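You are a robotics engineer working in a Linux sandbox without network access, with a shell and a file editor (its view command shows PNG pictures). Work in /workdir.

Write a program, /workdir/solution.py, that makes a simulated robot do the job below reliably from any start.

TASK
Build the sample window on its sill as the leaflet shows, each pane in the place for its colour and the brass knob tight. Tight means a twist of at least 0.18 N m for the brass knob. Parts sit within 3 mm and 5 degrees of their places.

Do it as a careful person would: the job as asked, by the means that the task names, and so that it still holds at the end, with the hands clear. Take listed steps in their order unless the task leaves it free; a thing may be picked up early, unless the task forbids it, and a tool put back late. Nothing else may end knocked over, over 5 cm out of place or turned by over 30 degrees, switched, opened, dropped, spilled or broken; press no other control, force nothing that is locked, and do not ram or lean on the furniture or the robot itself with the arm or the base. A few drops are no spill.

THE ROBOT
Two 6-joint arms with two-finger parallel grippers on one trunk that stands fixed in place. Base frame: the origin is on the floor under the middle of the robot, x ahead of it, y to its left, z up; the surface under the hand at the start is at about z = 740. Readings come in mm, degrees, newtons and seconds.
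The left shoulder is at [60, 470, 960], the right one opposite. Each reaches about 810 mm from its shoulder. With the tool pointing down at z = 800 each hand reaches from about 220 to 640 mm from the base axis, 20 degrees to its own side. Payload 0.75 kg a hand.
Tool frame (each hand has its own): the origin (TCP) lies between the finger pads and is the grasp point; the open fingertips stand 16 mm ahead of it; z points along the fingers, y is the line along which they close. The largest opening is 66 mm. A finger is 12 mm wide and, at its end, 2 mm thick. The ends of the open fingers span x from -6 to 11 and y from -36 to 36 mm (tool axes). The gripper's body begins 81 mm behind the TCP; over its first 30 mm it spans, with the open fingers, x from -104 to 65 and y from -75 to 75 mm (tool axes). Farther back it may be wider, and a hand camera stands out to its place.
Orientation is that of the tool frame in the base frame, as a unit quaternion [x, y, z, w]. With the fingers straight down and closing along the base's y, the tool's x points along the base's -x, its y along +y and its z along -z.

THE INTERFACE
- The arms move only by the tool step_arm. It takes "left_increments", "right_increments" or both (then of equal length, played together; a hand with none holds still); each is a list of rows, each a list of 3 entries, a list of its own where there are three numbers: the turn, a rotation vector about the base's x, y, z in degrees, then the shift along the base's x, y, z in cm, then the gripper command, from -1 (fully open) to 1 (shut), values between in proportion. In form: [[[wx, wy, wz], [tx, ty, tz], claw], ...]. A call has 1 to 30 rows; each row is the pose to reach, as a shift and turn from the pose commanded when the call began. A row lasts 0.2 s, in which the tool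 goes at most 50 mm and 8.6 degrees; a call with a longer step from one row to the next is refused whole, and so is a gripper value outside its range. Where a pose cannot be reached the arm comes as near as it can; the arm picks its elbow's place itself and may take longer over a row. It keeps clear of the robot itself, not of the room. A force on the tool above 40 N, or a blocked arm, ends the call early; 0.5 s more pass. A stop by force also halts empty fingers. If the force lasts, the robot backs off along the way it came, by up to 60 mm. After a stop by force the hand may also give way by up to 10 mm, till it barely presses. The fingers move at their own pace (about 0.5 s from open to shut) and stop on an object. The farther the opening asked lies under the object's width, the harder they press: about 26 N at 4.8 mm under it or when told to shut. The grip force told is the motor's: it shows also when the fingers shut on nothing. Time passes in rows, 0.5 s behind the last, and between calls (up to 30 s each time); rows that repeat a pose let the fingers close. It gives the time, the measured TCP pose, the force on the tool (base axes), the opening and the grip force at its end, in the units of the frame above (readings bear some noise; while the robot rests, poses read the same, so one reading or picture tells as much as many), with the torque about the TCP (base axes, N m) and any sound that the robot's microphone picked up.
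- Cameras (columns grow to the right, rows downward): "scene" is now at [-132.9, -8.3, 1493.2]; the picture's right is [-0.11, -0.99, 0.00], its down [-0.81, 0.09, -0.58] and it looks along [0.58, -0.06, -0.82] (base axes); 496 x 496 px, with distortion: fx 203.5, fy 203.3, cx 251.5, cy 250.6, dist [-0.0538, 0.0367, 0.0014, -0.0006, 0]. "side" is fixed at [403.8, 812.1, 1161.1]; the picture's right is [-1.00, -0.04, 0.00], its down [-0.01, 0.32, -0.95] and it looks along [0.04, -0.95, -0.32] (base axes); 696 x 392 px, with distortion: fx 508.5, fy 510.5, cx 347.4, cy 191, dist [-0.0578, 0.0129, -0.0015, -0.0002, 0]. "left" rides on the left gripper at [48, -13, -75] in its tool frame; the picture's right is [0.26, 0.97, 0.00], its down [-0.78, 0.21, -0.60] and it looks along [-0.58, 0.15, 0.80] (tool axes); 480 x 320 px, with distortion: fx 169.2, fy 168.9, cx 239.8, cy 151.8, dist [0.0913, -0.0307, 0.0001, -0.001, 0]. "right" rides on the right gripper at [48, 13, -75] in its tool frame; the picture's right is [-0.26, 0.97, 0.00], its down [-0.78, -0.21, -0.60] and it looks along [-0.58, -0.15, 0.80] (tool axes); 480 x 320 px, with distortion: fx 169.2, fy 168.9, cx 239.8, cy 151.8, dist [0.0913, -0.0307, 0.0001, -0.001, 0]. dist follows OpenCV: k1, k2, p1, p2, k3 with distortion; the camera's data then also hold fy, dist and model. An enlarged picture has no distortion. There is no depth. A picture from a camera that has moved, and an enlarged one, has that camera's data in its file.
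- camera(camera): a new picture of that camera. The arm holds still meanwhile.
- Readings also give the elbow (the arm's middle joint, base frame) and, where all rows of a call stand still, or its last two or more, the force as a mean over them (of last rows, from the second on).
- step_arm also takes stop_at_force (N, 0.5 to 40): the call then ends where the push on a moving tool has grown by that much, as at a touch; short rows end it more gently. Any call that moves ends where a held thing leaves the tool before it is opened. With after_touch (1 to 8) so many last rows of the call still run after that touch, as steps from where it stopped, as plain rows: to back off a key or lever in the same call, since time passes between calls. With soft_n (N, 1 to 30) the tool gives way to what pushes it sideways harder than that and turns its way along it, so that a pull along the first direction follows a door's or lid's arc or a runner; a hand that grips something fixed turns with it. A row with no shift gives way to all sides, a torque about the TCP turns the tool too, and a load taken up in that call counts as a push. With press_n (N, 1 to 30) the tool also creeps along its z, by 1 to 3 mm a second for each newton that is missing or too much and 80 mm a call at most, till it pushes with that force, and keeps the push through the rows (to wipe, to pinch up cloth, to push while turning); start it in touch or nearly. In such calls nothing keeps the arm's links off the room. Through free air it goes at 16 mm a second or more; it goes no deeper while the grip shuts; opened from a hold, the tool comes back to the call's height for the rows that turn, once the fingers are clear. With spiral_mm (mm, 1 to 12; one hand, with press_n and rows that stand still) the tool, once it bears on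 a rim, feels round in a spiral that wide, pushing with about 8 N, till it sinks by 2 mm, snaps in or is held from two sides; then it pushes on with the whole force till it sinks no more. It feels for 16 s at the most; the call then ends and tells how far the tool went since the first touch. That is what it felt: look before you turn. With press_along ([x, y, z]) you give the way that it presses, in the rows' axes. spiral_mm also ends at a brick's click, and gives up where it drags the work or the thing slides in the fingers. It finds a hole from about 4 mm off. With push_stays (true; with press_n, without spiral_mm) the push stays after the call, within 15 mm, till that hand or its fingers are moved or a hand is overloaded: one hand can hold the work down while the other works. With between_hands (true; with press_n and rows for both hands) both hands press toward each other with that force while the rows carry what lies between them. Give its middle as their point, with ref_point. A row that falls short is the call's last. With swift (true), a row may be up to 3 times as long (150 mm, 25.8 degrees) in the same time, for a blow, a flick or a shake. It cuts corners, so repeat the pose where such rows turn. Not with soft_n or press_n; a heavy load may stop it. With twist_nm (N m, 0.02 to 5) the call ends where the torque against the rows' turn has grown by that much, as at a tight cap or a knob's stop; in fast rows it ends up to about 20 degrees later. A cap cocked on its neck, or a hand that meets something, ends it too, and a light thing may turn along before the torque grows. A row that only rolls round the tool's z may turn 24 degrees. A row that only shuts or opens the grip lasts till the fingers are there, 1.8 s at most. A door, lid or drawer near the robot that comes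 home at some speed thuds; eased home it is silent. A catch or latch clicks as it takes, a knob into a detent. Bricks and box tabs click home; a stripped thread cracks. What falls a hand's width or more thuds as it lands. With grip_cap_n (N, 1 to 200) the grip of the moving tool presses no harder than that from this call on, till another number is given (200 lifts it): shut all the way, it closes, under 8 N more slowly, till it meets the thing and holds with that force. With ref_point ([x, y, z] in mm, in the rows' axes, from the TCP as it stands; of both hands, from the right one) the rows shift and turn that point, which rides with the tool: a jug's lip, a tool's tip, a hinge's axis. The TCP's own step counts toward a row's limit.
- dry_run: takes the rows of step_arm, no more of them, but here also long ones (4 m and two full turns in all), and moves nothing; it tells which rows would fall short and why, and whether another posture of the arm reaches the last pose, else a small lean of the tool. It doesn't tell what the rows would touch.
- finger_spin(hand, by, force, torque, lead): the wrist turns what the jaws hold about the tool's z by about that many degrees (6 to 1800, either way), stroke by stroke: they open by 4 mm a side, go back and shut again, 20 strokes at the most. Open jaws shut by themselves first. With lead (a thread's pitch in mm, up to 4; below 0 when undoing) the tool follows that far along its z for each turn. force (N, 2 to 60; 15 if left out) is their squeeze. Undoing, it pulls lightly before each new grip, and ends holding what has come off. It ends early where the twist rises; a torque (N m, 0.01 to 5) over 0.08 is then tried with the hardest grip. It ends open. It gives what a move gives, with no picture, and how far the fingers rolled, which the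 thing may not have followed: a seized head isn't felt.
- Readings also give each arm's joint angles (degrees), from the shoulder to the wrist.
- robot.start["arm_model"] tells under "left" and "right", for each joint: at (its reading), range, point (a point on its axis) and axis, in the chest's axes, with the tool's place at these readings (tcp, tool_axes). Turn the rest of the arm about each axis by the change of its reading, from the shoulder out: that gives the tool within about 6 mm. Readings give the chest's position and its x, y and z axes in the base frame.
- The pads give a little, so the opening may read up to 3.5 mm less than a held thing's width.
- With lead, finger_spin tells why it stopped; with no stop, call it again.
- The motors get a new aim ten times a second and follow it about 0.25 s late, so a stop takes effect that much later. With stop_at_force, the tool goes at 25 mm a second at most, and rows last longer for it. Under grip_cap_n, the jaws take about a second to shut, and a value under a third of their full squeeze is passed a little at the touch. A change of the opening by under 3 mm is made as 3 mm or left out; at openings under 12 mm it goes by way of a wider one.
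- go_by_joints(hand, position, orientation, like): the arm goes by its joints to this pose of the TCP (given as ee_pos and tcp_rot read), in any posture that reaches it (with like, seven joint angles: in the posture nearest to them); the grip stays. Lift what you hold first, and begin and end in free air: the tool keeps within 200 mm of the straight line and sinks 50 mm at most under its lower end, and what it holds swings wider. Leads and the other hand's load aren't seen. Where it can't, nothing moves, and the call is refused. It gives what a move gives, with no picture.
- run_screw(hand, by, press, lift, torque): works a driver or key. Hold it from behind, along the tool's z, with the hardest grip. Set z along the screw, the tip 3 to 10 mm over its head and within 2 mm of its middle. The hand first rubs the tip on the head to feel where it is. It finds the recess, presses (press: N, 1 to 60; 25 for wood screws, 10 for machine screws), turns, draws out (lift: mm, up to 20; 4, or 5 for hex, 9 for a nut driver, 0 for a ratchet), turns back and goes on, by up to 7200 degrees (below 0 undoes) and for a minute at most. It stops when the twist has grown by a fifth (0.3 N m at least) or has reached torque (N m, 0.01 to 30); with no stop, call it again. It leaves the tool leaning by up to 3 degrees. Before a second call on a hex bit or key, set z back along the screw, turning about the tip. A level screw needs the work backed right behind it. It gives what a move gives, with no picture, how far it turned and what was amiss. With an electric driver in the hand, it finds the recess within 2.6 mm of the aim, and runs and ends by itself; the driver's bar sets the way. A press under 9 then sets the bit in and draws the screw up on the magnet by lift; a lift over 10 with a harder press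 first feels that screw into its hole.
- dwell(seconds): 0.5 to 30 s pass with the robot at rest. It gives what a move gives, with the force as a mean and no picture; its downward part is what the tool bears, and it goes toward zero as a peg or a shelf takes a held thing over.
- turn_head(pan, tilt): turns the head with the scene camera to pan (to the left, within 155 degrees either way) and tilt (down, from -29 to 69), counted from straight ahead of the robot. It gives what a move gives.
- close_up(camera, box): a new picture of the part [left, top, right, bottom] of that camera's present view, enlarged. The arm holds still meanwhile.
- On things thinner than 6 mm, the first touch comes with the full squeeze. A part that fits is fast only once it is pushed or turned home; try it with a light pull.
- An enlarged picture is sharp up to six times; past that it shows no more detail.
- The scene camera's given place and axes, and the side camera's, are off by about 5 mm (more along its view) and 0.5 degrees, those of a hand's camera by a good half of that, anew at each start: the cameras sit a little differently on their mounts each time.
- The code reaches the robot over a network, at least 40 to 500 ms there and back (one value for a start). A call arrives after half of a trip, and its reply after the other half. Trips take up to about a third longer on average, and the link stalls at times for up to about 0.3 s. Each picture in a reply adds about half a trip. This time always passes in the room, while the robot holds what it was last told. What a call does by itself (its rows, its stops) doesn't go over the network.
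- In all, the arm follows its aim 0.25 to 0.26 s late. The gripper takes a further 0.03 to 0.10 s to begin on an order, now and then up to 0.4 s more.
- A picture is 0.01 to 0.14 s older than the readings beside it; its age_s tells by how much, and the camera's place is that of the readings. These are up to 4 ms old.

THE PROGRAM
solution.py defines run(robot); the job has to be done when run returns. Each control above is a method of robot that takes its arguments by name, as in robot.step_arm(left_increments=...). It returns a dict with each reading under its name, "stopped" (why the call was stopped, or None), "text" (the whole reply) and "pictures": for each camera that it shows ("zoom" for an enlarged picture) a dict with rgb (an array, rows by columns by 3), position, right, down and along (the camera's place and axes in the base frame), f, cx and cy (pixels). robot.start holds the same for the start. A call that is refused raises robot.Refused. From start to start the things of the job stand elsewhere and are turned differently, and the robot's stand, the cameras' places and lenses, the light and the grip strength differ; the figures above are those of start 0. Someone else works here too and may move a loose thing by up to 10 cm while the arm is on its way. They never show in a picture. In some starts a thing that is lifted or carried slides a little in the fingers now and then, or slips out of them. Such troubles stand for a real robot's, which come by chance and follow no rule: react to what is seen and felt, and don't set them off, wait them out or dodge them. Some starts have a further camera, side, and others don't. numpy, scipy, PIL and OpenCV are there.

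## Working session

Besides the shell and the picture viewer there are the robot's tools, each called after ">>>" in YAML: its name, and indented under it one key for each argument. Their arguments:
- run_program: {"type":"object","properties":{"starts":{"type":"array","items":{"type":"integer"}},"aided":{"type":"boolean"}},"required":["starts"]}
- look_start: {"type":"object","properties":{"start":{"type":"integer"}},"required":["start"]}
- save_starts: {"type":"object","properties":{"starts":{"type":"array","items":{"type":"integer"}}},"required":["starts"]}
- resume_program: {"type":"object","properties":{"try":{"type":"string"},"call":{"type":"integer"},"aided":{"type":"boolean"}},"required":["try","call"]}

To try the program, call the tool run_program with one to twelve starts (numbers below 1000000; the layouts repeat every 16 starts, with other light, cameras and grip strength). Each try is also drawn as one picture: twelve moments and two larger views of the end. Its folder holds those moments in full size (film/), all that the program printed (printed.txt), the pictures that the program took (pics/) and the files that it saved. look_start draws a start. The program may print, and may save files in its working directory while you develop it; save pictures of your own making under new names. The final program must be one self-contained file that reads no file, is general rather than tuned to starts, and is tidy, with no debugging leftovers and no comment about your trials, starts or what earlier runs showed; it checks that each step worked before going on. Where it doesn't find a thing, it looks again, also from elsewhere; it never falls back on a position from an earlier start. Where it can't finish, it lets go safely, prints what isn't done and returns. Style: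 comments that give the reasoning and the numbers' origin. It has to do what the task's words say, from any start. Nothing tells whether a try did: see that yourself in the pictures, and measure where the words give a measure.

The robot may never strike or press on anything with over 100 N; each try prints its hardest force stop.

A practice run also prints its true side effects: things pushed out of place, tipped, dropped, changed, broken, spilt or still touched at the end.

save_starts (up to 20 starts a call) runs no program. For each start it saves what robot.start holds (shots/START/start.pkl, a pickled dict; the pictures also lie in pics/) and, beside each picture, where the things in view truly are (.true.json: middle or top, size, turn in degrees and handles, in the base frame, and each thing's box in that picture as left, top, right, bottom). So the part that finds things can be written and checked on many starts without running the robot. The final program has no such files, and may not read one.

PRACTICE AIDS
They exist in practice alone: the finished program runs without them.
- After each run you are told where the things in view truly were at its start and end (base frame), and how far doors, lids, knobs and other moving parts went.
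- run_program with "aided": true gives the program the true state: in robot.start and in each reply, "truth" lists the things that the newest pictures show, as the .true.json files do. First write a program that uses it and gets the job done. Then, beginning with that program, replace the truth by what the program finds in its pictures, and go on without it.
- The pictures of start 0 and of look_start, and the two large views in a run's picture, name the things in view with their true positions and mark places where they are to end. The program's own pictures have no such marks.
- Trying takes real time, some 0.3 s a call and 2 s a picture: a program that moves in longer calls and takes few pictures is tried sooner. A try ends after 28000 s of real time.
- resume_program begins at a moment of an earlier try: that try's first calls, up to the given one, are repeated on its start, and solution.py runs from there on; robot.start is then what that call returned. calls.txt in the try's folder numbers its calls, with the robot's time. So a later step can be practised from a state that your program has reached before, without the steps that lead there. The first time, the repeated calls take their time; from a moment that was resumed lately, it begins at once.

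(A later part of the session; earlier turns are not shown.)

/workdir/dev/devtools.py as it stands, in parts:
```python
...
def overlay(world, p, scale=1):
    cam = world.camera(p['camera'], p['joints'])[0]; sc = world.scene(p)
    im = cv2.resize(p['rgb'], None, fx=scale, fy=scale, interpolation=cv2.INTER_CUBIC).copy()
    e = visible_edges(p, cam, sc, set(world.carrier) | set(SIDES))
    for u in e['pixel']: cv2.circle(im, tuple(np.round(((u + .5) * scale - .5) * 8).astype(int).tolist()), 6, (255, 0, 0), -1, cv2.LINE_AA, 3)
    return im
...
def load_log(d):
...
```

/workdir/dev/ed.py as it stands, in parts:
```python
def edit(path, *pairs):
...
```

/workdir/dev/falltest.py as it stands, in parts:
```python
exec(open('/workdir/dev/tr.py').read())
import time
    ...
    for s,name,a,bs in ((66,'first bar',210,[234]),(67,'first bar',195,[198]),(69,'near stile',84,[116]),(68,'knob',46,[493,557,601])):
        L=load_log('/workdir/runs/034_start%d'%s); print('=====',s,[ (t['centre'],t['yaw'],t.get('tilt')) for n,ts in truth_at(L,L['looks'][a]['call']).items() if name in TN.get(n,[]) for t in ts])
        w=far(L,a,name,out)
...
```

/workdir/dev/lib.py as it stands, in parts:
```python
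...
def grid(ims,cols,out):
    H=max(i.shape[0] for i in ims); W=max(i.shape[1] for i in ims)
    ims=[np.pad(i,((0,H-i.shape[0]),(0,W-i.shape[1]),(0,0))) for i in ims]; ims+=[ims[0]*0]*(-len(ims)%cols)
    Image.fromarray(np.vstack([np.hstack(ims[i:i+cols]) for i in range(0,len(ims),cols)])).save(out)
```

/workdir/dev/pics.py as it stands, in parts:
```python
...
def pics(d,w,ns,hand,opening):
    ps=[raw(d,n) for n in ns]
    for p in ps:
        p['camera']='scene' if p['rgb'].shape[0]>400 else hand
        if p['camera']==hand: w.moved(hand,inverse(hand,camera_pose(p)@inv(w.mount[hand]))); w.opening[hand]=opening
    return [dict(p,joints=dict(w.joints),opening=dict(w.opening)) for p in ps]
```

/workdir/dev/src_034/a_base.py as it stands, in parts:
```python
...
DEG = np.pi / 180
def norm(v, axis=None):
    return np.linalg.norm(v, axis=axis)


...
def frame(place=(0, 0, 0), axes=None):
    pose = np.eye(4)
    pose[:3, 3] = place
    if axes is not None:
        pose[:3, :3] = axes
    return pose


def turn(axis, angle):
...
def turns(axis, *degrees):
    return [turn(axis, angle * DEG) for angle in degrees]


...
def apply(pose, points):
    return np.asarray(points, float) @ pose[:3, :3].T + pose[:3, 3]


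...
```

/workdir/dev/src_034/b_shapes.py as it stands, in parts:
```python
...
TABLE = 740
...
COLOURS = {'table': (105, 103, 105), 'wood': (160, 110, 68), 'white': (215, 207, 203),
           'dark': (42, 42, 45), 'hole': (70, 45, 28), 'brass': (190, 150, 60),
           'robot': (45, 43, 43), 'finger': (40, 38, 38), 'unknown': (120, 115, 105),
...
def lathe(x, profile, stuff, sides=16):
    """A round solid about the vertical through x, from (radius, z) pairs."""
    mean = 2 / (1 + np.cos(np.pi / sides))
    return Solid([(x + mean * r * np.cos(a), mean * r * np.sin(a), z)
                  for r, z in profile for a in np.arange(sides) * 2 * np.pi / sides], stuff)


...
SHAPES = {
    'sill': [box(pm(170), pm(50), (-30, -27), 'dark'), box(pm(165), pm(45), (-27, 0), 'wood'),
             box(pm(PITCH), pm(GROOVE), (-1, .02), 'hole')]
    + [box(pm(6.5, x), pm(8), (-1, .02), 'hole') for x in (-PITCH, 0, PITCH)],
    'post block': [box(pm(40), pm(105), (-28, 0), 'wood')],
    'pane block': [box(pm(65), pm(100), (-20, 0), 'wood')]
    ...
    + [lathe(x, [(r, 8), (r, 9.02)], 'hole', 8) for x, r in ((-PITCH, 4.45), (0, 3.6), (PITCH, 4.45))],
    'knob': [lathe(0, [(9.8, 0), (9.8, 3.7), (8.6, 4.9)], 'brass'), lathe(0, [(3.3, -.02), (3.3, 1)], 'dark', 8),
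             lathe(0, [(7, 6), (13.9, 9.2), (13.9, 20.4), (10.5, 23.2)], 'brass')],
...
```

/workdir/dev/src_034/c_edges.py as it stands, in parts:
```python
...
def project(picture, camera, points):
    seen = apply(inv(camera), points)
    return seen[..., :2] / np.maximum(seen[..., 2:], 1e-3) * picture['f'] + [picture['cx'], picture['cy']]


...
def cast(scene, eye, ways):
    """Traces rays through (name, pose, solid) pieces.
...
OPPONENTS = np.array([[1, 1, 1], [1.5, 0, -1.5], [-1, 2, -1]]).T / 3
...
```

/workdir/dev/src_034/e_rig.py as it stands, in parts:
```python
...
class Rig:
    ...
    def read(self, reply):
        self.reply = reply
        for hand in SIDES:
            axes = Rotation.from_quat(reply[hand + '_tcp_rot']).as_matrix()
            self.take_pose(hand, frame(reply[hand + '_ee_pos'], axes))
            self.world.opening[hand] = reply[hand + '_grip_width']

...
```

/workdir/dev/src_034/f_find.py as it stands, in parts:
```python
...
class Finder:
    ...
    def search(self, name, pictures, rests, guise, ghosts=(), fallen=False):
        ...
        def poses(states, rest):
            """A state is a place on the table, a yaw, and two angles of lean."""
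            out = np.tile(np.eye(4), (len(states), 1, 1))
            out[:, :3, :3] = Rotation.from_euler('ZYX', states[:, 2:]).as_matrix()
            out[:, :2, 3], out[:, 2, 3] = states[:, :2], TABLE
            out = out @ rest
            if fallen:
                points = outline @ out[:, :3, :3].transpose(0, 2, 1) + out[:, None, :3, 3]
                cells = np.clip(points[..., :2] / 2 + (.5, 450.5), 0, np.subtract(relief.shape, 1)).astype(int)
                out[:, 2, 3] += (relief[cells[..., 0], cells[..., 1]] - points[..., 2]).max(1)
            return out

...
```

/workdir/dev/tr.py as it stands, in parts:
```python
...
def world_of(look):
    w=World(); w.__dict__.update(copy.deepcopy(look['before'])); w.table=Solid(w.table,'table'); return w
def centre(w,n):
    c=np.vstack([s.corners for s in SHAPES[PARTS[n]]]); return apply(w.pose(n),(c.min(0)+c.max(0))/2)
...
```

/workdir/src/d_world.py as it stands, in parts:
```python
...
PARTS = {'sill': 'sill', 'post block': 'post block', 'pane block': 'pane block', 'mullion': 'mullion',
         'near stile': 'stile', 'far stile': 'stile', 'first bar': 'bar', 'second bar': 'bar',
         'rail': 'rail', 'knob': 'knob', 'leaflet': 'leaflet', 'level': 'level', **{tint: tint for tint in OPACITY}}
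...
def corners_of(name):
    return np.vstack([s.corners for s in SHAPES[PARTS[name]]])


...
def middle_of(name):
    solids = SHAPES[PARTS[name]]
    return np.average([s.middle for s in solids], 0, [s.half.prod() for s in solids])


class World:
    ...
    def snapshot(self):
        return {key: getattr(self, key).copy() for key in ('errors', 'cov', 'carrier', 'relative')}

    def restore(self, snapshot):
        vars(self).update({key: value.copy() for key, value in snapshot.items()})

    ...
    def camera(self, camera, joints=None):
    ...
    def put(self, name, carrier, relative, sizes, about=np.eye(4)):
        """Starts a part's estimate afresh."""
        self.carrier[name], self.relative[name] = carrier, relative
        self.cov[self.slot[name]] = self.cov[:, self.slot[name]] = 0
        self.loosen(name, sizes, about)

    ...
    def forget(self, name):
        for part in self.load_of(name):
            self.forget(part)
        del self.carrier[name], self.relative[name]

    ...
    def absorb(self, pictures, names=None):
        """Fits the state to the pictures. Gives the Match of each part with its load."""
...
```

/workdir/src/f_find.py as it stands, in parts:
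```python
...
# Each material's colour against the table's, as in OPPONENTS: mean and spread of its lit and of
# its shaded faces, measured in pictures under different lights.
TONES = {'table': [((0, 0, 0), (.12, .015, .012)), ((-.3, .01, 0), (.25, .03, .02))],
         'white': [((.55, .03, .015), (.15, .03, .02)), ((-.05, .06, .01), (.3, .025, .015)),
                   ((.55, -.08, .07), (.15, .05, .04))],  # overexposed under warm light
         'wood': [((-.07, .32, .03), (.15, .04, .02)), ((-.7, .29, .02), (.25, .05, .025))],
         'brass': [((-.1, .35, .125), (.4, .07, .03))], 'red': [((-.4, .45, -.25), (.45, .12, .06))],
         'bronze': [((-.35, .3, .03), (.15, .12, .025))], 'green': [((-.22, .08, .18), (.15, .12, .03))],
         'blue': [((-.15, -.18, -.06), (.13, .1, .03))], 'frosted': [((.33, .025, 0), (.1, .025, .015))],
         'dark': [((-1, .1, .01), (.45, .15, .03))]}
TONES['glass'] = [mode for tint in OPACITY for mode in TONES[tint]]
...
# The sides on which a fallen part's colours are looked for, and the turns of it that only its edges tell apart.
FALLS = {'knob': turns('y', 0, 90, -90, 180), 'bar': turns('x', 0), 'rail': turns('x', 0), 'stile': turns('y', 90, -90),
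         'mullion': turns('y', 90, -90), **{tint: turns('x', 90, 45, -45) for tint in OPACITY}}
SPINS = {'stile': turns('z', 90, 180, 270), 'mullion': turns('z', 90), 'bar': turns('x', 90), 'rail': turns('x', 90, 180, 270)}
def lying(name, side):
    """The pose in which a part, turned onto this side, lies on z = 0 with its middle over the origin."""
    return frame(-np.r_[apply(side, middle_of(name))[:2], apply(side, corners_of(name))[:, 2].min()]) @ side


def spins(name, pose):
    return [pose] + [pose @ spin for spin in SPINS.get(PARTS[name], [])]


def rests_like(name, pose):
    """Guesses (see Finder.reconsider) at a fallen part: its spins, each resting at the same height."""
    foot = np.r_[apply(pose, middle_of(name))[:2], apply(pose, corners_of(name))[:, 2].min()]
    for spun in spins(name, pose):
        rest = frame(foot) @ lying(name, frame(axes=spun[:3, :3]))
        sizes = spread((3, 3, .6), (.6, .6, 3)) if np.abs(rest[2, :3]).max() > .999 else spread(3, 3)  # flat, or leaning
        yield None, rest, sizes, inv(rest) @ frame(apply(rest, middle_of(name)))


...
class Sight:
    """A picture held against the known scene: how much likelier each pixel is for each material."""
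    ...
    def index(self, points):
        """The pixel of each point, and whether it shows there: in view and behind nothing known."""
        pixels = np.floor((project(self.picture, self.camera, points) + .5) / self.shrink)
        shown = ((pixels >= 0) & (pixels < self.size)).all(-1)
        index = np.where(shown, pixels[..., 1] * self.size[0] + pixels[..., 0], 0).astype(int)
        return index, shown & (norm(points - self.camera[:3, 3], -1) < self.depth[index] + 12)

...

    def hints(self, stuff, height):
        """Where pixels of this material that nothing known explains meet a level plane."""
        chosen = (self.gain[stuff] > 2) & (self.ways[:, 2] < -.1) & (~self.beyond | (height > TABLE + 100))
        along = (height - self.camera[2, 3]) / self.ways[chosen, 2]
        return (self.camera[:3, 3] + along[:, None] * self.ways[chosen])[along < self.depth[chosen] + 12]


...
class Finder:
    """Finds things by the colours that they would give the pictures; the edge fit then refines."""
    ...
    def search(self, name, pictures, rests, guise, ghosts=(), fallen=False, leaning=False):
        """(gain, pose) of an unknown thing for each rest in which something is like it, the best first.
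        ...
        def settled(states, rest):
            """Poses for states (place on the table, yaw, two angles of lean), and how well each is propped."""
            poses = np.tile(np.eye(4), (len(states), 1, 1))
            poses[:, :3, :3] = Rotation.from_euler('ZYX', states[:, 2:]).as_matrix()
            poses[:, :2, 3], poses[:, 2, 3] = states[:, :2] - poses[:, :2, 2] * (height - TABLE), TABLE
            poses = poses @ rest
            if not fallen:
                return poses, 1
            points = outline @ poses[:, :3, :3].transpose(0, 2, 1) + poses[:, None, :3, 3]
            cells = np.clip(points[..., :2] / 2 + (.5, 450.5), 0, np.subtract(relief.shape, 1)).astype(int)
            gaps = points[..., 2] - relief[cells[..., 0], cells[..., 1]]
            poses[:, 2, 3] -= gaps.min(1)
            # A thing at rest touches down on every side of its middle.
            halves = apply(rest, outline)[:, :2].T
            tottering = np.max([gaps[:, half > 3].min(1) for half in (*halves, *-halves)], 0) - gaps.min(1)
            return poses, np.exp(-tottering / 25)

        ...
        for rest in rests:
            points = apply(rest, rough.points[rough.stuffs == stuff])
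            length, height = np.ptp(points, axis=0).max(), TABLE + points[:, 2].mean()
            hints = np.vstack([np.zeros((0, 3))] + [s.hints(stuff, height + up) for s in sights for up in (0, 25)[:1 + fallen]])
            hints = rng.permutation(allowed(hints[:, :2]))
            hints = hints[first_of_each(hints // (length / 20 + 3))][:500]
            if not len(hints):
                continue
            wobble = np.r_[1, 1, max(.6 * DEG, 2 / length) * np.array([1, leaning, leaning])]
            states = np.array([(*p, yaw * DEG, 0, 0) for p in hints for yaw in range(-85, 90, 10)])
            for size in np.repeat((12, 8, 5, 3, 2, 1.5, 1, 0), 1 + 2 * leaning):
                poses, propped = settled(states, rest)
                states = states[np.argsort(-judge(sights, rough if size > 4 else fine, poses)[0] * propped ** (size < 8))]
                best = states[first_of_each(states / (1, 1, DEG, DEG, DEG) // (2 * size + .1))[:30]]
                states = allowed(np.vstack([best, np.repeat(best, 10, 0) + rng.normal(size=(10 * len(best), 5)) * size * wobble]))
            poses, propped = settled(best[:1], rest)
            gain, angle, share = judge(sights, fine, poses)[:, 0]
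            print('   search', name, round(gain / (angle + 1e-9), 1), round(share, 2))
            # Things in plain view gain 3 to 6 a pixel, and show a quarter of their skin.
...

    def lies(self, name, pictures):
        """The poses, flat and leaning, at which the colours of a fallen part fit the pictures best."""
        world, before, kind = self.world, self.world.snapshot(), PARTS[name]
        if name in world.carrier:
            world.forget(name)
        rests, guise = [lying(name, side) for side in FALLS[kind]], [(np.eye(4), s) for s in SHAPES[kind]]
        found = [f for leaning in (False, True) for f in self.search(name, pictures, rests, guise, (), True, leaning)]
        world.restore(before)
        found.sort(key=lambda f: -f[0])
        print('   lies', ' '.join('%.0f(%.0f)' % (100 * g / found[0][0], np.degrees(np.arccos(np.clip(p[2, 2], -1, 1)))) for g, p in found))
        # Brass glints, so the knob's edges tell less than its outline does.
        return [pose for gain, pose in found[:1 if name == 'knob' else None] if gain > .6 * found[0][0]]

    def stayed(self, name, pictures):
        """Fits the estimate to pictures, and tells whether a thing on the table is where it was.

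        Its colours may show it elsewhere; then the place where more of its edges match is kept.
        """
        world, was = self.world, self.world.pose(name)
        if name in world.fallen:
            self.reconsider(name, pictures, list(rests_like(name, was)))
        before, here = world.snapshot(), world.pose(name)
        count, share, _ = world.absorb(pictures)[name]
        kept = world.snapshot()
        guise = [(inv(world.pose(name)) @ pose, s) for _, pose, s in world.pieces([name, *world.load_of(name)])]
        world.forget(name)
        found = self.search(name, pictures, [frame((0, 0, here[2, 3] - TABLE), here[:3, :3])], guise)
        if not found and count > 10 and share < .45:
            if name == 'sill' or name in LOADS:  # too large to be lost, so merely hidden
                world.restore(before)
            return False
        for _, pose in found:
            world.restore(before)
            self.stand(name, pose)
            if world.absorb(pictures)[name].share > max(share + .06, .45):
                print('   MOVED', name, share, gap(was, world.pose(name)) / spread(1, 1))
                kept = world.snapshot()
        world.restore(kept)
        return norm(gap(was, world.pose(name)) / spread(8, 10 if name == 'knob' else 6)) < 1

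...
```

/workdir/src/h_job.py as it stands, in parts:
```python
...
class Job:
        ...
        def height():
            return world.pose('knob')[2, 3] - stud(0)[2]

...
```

View /tmp/a.png

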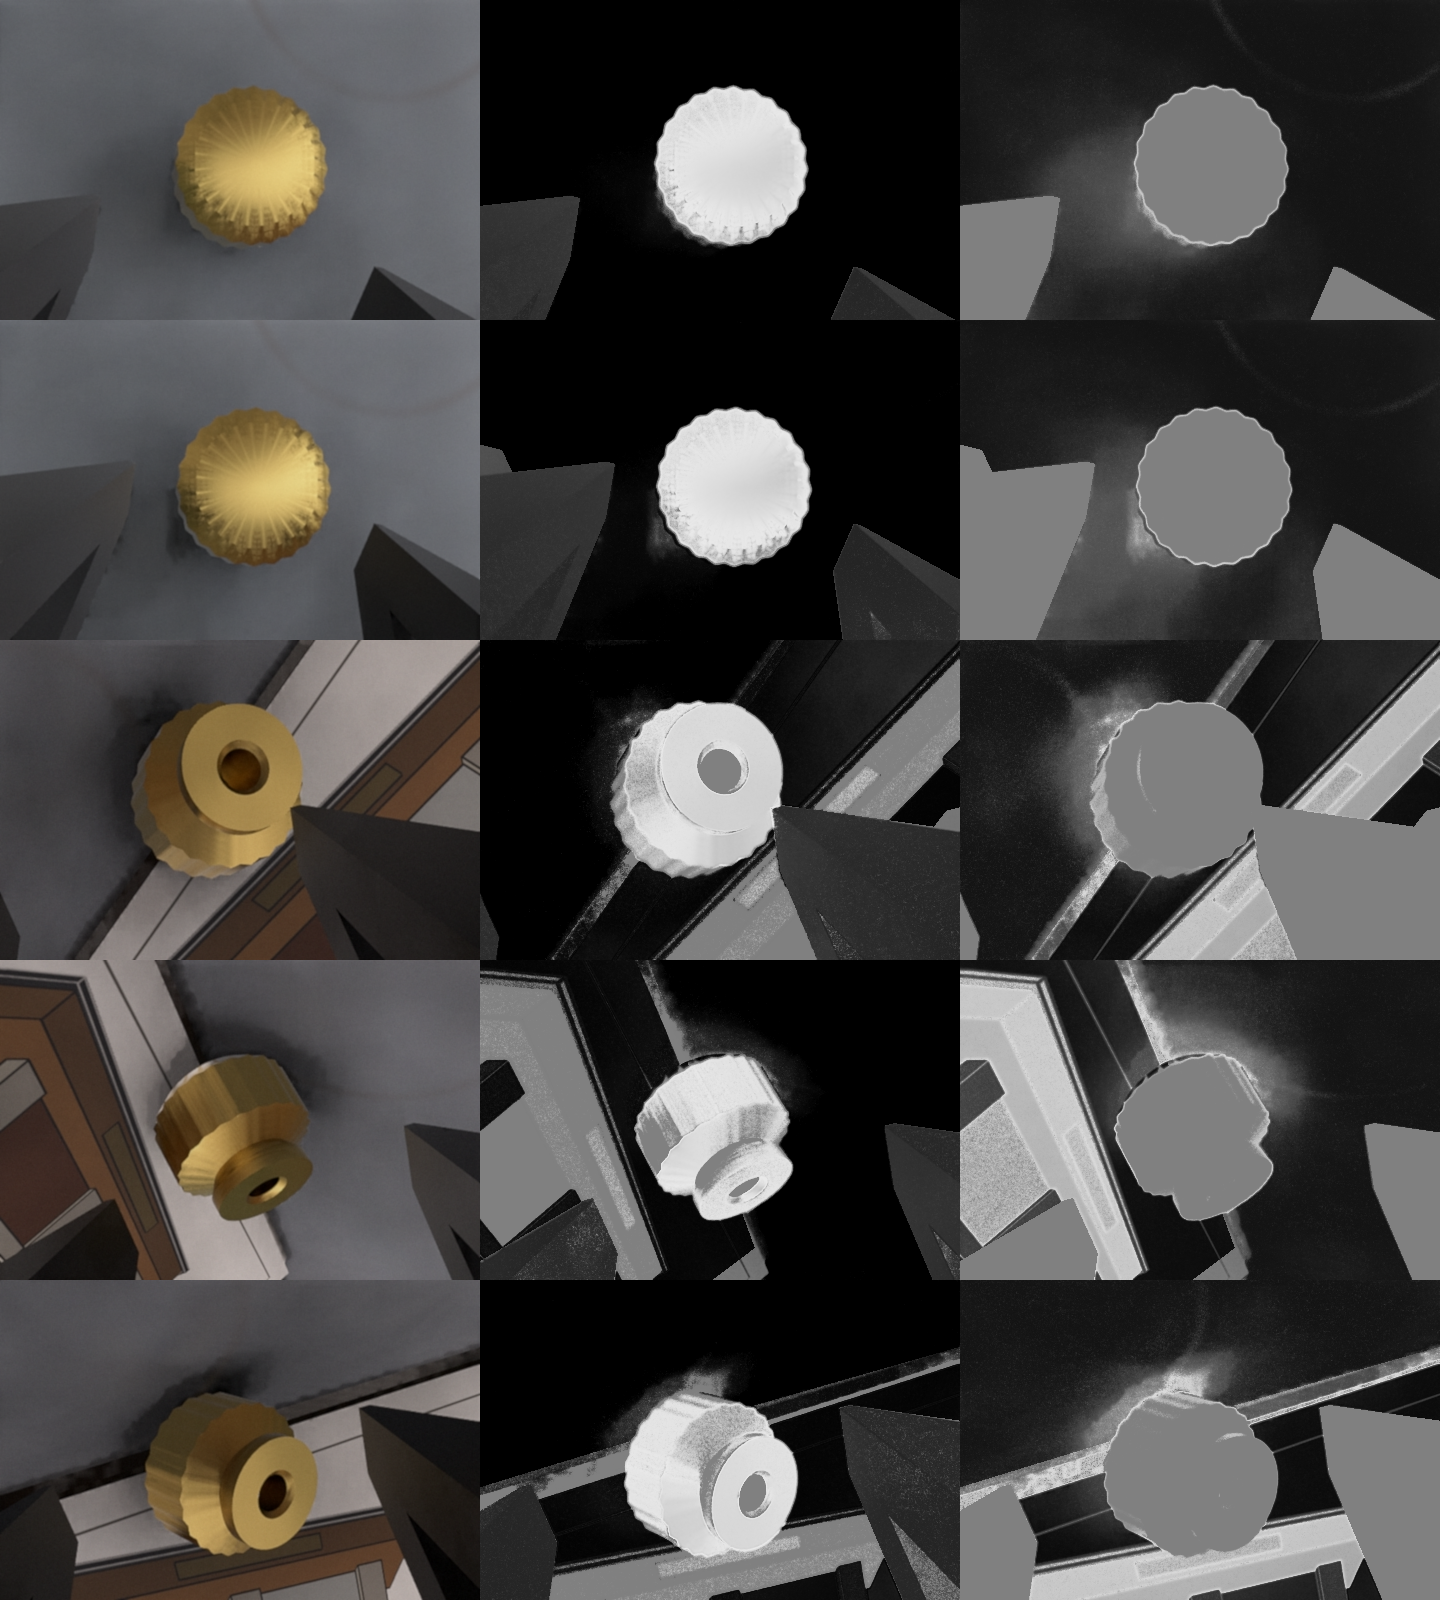

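```bash
cd /workdir; cat > /tmp/t.py <<'E'
exec(open('/workdir/dev/tr.py').read())
L=load_log('/workdir/runs/034_start68')
for i,(u,v) in ((493,(243,128)),(557,(264,227)),(601,(272,214))):
    w=world_of(L['looks'][i+1]); w.forget('knob'); p=L['looks'][i]['pictures'][-1]; s=Sight(w,p,True)
    t=(np.log(p['rgb'].astype(float)+6)@OPPONENTS); ref=np.median(t.reshape(-1,3)[s.likely[0]>6],0); r=12 if i==493 else 5
    a=(t[v-r:v+r,u-r:u+r]-ref).reshape(-1,3); print(a.mean(0),a.std(0))
E
python3 /tmp/t.py; cat > /tmp/e.py <<'E'
exec(open('dev/ed.py').read())
edit('b_shapes.py',("lathe(0, [(3.3, -.02), (3.3, 1)], 'dark', 8)","lathe(0, [(3.3, -.02), (3.3, 1)], 'bore', 8)"),
("'brass': (190, 150, 60),","'brass': (190, 150, 60), 'bore': (45, 25, 10),"))
edit('f_find.py',
("'dark': [((-1, .1, .01), (.45, .15, .03))]}","'dark': [((-1, .1, .01), (.45, .15, .03))], 'bore': [((-1.5, .5, .03), (.4, .22, .06))]}"),
("FALLS = {'knob': turns('y', 0, 90, -90, 180),","FALLS = {'knob': turns('x', 0),"),
('''    def hints(self''','''    def trace(self, name, poses):
        """A small part's gain at each of some poses close together, over some 1000 rays round it."""
        eye, solids = self.camera[:3, 3], SHAPES[PARTS[name]]
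        way = apply(poses[0], middle_of(name)) - eye
        near = np.flatnonzero((self.ways @ way > np.sqrt(way @ way - 24 ** 2)) & (self.depth > norm(way) - 12))
        near, stuffs = near[::len(near) // 1000 + 1], np.array([list(TONES).index(s.stuff) for s in solids])
        pieces = np.array([cast([(name, pose, s) for s in solids], eye, self.ways[near])[1] for pose in poses])
        return (self.gain[stuffs[pieces], near] * (pieces >= 0)).sum(1)

    def hints(self'''),
(("    def lies(self","    def stayed("),'''    @contextlib.contextmanager
    def without(self, name):
        """Leaves a part out of the estimate for a while, so that its pixels count as unexplained."""
        before = self.world.snapshot()
        if name in self.world.carrier:
            self.world.forget(name)
        yield
        self.world.restore(before)

    def lies(self, name, pictures):
        """The poses, flat and leaning, at which the colours of a fallen part fit the pictures best."""
        rests, guise = [lying(name, side) for side in FALLS[PARTS[name]]], [(np.eye(4), s) for s in SHAPES[PARTS[name]]]
        with self.without(name):
            found = [f for leaning in {False, name != 'knob'} for f in self.search(name, pictures, rests, guise, (), True, leaning)]
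        found.sort(key=lambda f: -f[0])
        return [pose for gain, pose in found if gain > .6 * found[0][0]]

    def poise(self, pose, pictures):
        """How a fallen knob lies near a pose, by its outline and its bore; brass glints, so its edges mislead."""
        with self.without('knob'):
            sights = self.sights(pictures, True)

        def rest(state):
            return frame(foot_of('knob', pose) + (*state[:2], 0)) @ lying('knob', turn('z', state[2]) @ turn('y', state[3]))

        # It rests on its foot, its side or its top, unless it leans on something; that is less likely.
        states = np.array([(0, 0, heading * DEG, tilt * DEG) for tilt in (0, 45, 90, 135, 180)
                           for heading in range(0, 360, 30 if tilt % 180 else 360)])
        for size, count in (3, 38), (2, 38), (2, 20), (1.5, 12), (1, 8), (1, 6), (.5, 4), (.5, 3), (.3, 2):
            states = states[:count]
            leans = np.abs(np.sin(2 * states[:, 3])) > 1e-6
            steps = self.world.rng.normal(size=(max(6, 80 // count), count, 4)) * size * (1, 1, 6 * DEG, 6 * DEG)
            steps[0], steps[:, ~leans, 3] = 0, 0
            tries = states + steps
            gains = sum((s.trace('knob', [rest(t) for t in tries.reshape(-1, 4)]) for s in sights), np.zeros(tries.size // 4))
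            gains = gains.reshape(-1, count) * np.where(leans, .97, 1)
            states = tries[gains.argmax(0), range(count)][np.argsort(-gains.max(0))]
            if count == 8: print('   poise', ' '.join('%.0f(%.0f %.0f)' % (g, *s[2:] / DEG) for g, s in zip(-np.sort(-gains.max(0)), states)))
        best = rest(states[0])
        swing = Rotation.align_vectors(best[:3, 2], pose[:3, 2])[0].as_matrix()  # so that it keeps its spin
        return frame(best[:3, 3], swing @ pose[:3, :3])

'''),
(("def spins(name","    for spun in spins"),'''def foot_of(name, pose):
    """The point under a part's middle, as low as the part reaches."""
    return np.r_[apply(pose, middle_of(name))[:2], apply(pose, corners_of(name))[:, 2].min()]


def spins(name, pose):
    return [pose] + [pose @ spin for spin in SPINS.get(PARTS[name], [])]


def rests_like(name, pose):
    """Guesses (see Finder.reconsider) at a fallen part: its spins, each resting at the same height."""
'''),
("rest = frame(foot) @ lying(name, frame(axes=spun[:3, :3]))","rest = frame(foot_of(name, pose)) @ lying(name, frame(axes=spun[:3, :3]))"),
('''            wobble = np.r_[1, 1, max(.6 * DEG, 2 / length) * np.array([1, leaning, leaning])]
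            states = np.array([(*p, yaw * DEG, 0, 0) for p in hints for yaw in range(-85, 90, 10)])
''','''            turning = name != 'knob'  # it is round
            wobble = np.r_[1, 1, max(.6 * DEG, 2 / length) * np.array([turning, leaning, leaning])]
            states = np.array([(*p, yaw * DEG, 0, 0) for p in hints for yaw in (range(-85, 90, 10) if turning else [0])])
'''),
('''states[:, :2] - poses[:, :2, 2] * (height - TABLE), TABLE''','''states[:, :2], TABLE'''),
)
E
python3 /tmp/e.py; cat > dev/knobtest.py <<'E'
exec(open('/workdir/dev/tr.py').read())
import time,io,contextlib as cl
out=[]
CASES=[('034_start68',[46,493,557,601]),('034_start66',[209])]
def crop(w,p,name,size=240,mm=25):
    cam=w.camera(p['camera'],p['joints'])[0]; c=project(p,cam,centre(w,name)); r=p['f']*mm/norm(cam[:3,3]-centre(w,name)); s=size/2/r
    M=np.array([[s,0,size/2-s*c[0]],[0,s,size/2-s*c[1]]]); q=dict(p,rgb=cv2.warpAffine(p['rgb'],M,(size,size),flags=cv2.INTER_CUBIC),f=p['f']*s,cx=s*p['cx']+M[0,2],cy=s*p['cy']+M[1,2])
    return overlay(w,q)
if sys.argv[0].endswith('knobtest.py'):
  for run,looks in CASES:
    L=load_log('/workdir/runs/'+run)
    for i in looks:
        w=world_of(L['looks'][i+1]); w.fallen={'knob'}; pics=L['looks'][i]['pictures']; f=Finder(w); t=time.time()
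        poses=f.lies('knob',pics)
        if not poses: continue
        pose=f.poise(poses[0],pics); print(run,i,'%.0fs'%(time.time()-t))
        w.put('knob',*next(rests_like('knob',pose))); q=pics[-1] if pics[-1]['f']>300 and pics[-1]['camera']!='scene' else pics[1]; out.append(crop(w,q,'knob')); m=w.absorb(pics)['knob']; out.append(crop(w,q,'knob')); print('    ',centre(w,'knob'),pose[:3,2],w.pose('knob')[:3,2],m)
  grid(out,6,'/tmp/a.png')
E
python3 dev/knobtest.py
```

```text
[-0.89  1.05  0.36] [0.17 0.09 0.06]
[-1.98  0.51  0.01] [0.63 0.12 0.12]
[-1.65  0.84  0.12] [0.06 0.04 0.03]
   search knob 3.9 0.3
   poise 2968(-18 0) 2952(206 90) 2946(180 90) 2922(166 90) 2921(193 60) 2912(309 90) 2906(137 39) 2904(96 25)
034_start68 46 4s
     [594.02   9.13 751.83] [0. 0. 1.] [-0.  0.  1.] Match(count=np.int64(39), share=np.float64(0.3916160560981603), score=np.float64(0.2598921870342468))
   search knob 4.9 0.24
   poise 3367(235 48) 3362(224 90) 3342(185 90) 3305(155 34) 3293(173 90) 3290(63 90) 3269(0 0) 3253(264 90)
034_start68 493 4s
     [601.22  17.92 750.34] [-0.7  -0.72  0.  ] [-0.64 -0.77  0.01] Match(count=np.int64(100), share=np.float64(0.2819728636788914), score=np.float64(-0.19174249762846093))
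   search knob 4.4 0.22
   poise 3192(299 90) 3170(301 90) 3065(286 90) 3053(229 90) 3043(218 90) 3016(33 141) 2980(271 95) 2965(18 0)
034_start68 557 3s
     [591.32  15.32 756.87] [ 0.54 -0.84  0.  ] [ 0.48 -0.87 -0.07] Match(count=np.int64(116), share=np.float64(0.4524874352693806), score=np.float64(0.8555275503379303))
   search knob 4.6 0.2
   poise 3495(195 52) 3463(-0 137) 3420(230 45) 3374(237 128) 3363(245 109) 3356(209 124) 3355(188 38) 3272(219 56)
034_start68 601 4s
     [593.06  11.67 756.39] [-0.71 -0.34  0.62] [-0.76 -0.26  0.6 ] Match(count=np.int64(109), share=np.float64(0.30775300441056214), score=np.float64(-0.40381586510699075))
   search knob 5.3 0.3
   poise 3434(0 0) 3335(30 90) 3289(218 48) 3283(245 90) 3235(261 90) 3229(207 90) 3222(0 90) 3221(164 90)
034_start66 209 3s
     [306.08 210.44 751.6 ] [0. 0. 1.] [-0.01 -0.    1.  ] Match(count=np.int64(50), share=np.float64(0.66113968947193), score=np.float64(2.200089843218783))
```

View /tmp/a.png

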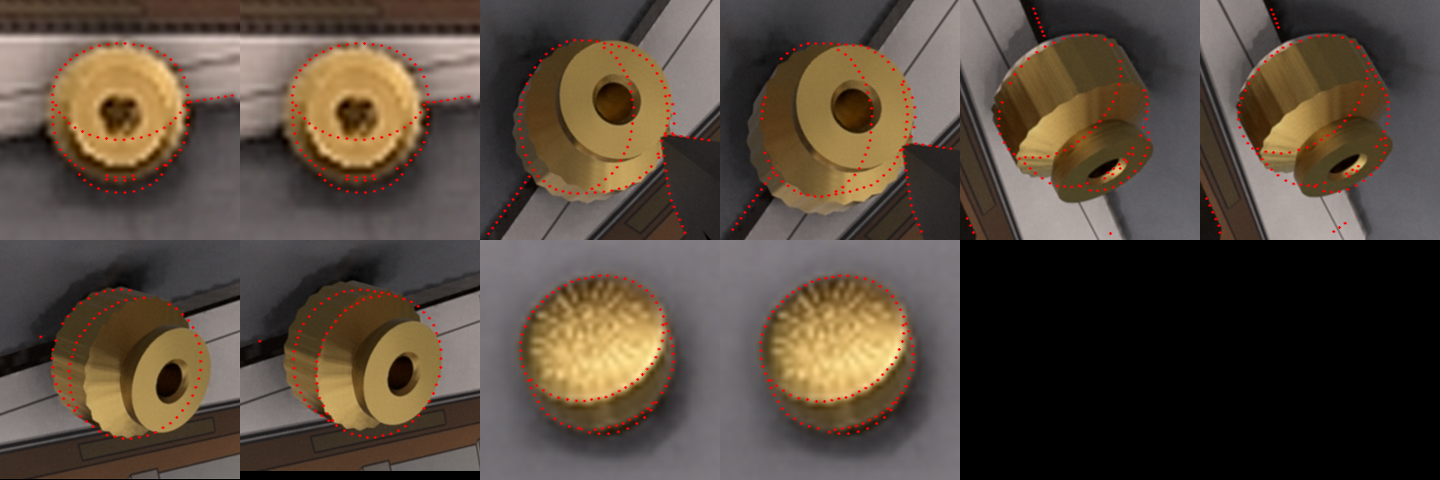

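```bash
cd /workdir; ls; ls src dev; wc -l src/*.py
```

```text
__pycache__
dev
pics
runs
shots
solution.py
src
start0
dev:
arm0.py
bench.py
bfit.py
build.sh
bundle.py
calls.py
devtools.py
drops1.py
ed.py
falltest.py
findtest.py
fitsurv.py
geo.py
kin.py
knob.py
knobtest.py
layouts.py
lib.py
locktest.py
looks.py
mk.sh
mkbench.py
mont.py
off.py
p.sh
pics.py
plantest.py
resets.py
seatstats.py
shares.py
src_027
src_029
src_032
src_034
surv.py
t_a.py
t_b.py
t_c.py
t_d.py
t_drop.py
t_j.py
t_k.py
t_k2.py
t_k3.py
t_k4.py
t_k5.py
t_k6.py
t_survey.py
tr.py
v.sh
vis0.py
x0.py

src:
a_base.py
b_shapes.py
c_edges.py
d_world.py
e_rig.py
f_find.py
g_plan.py
h_job.py
z_run.py
   151 src/a_base.py
   139 src/b_shapes.py
   183 src/c_edges.py
   207 src/d_world.py
   205 src/e_rig.py
   403 src/f_find.py
   484 src/g_plan.py
   607 src/h_job.py
    14 src/z_run.py
  2393 total
```

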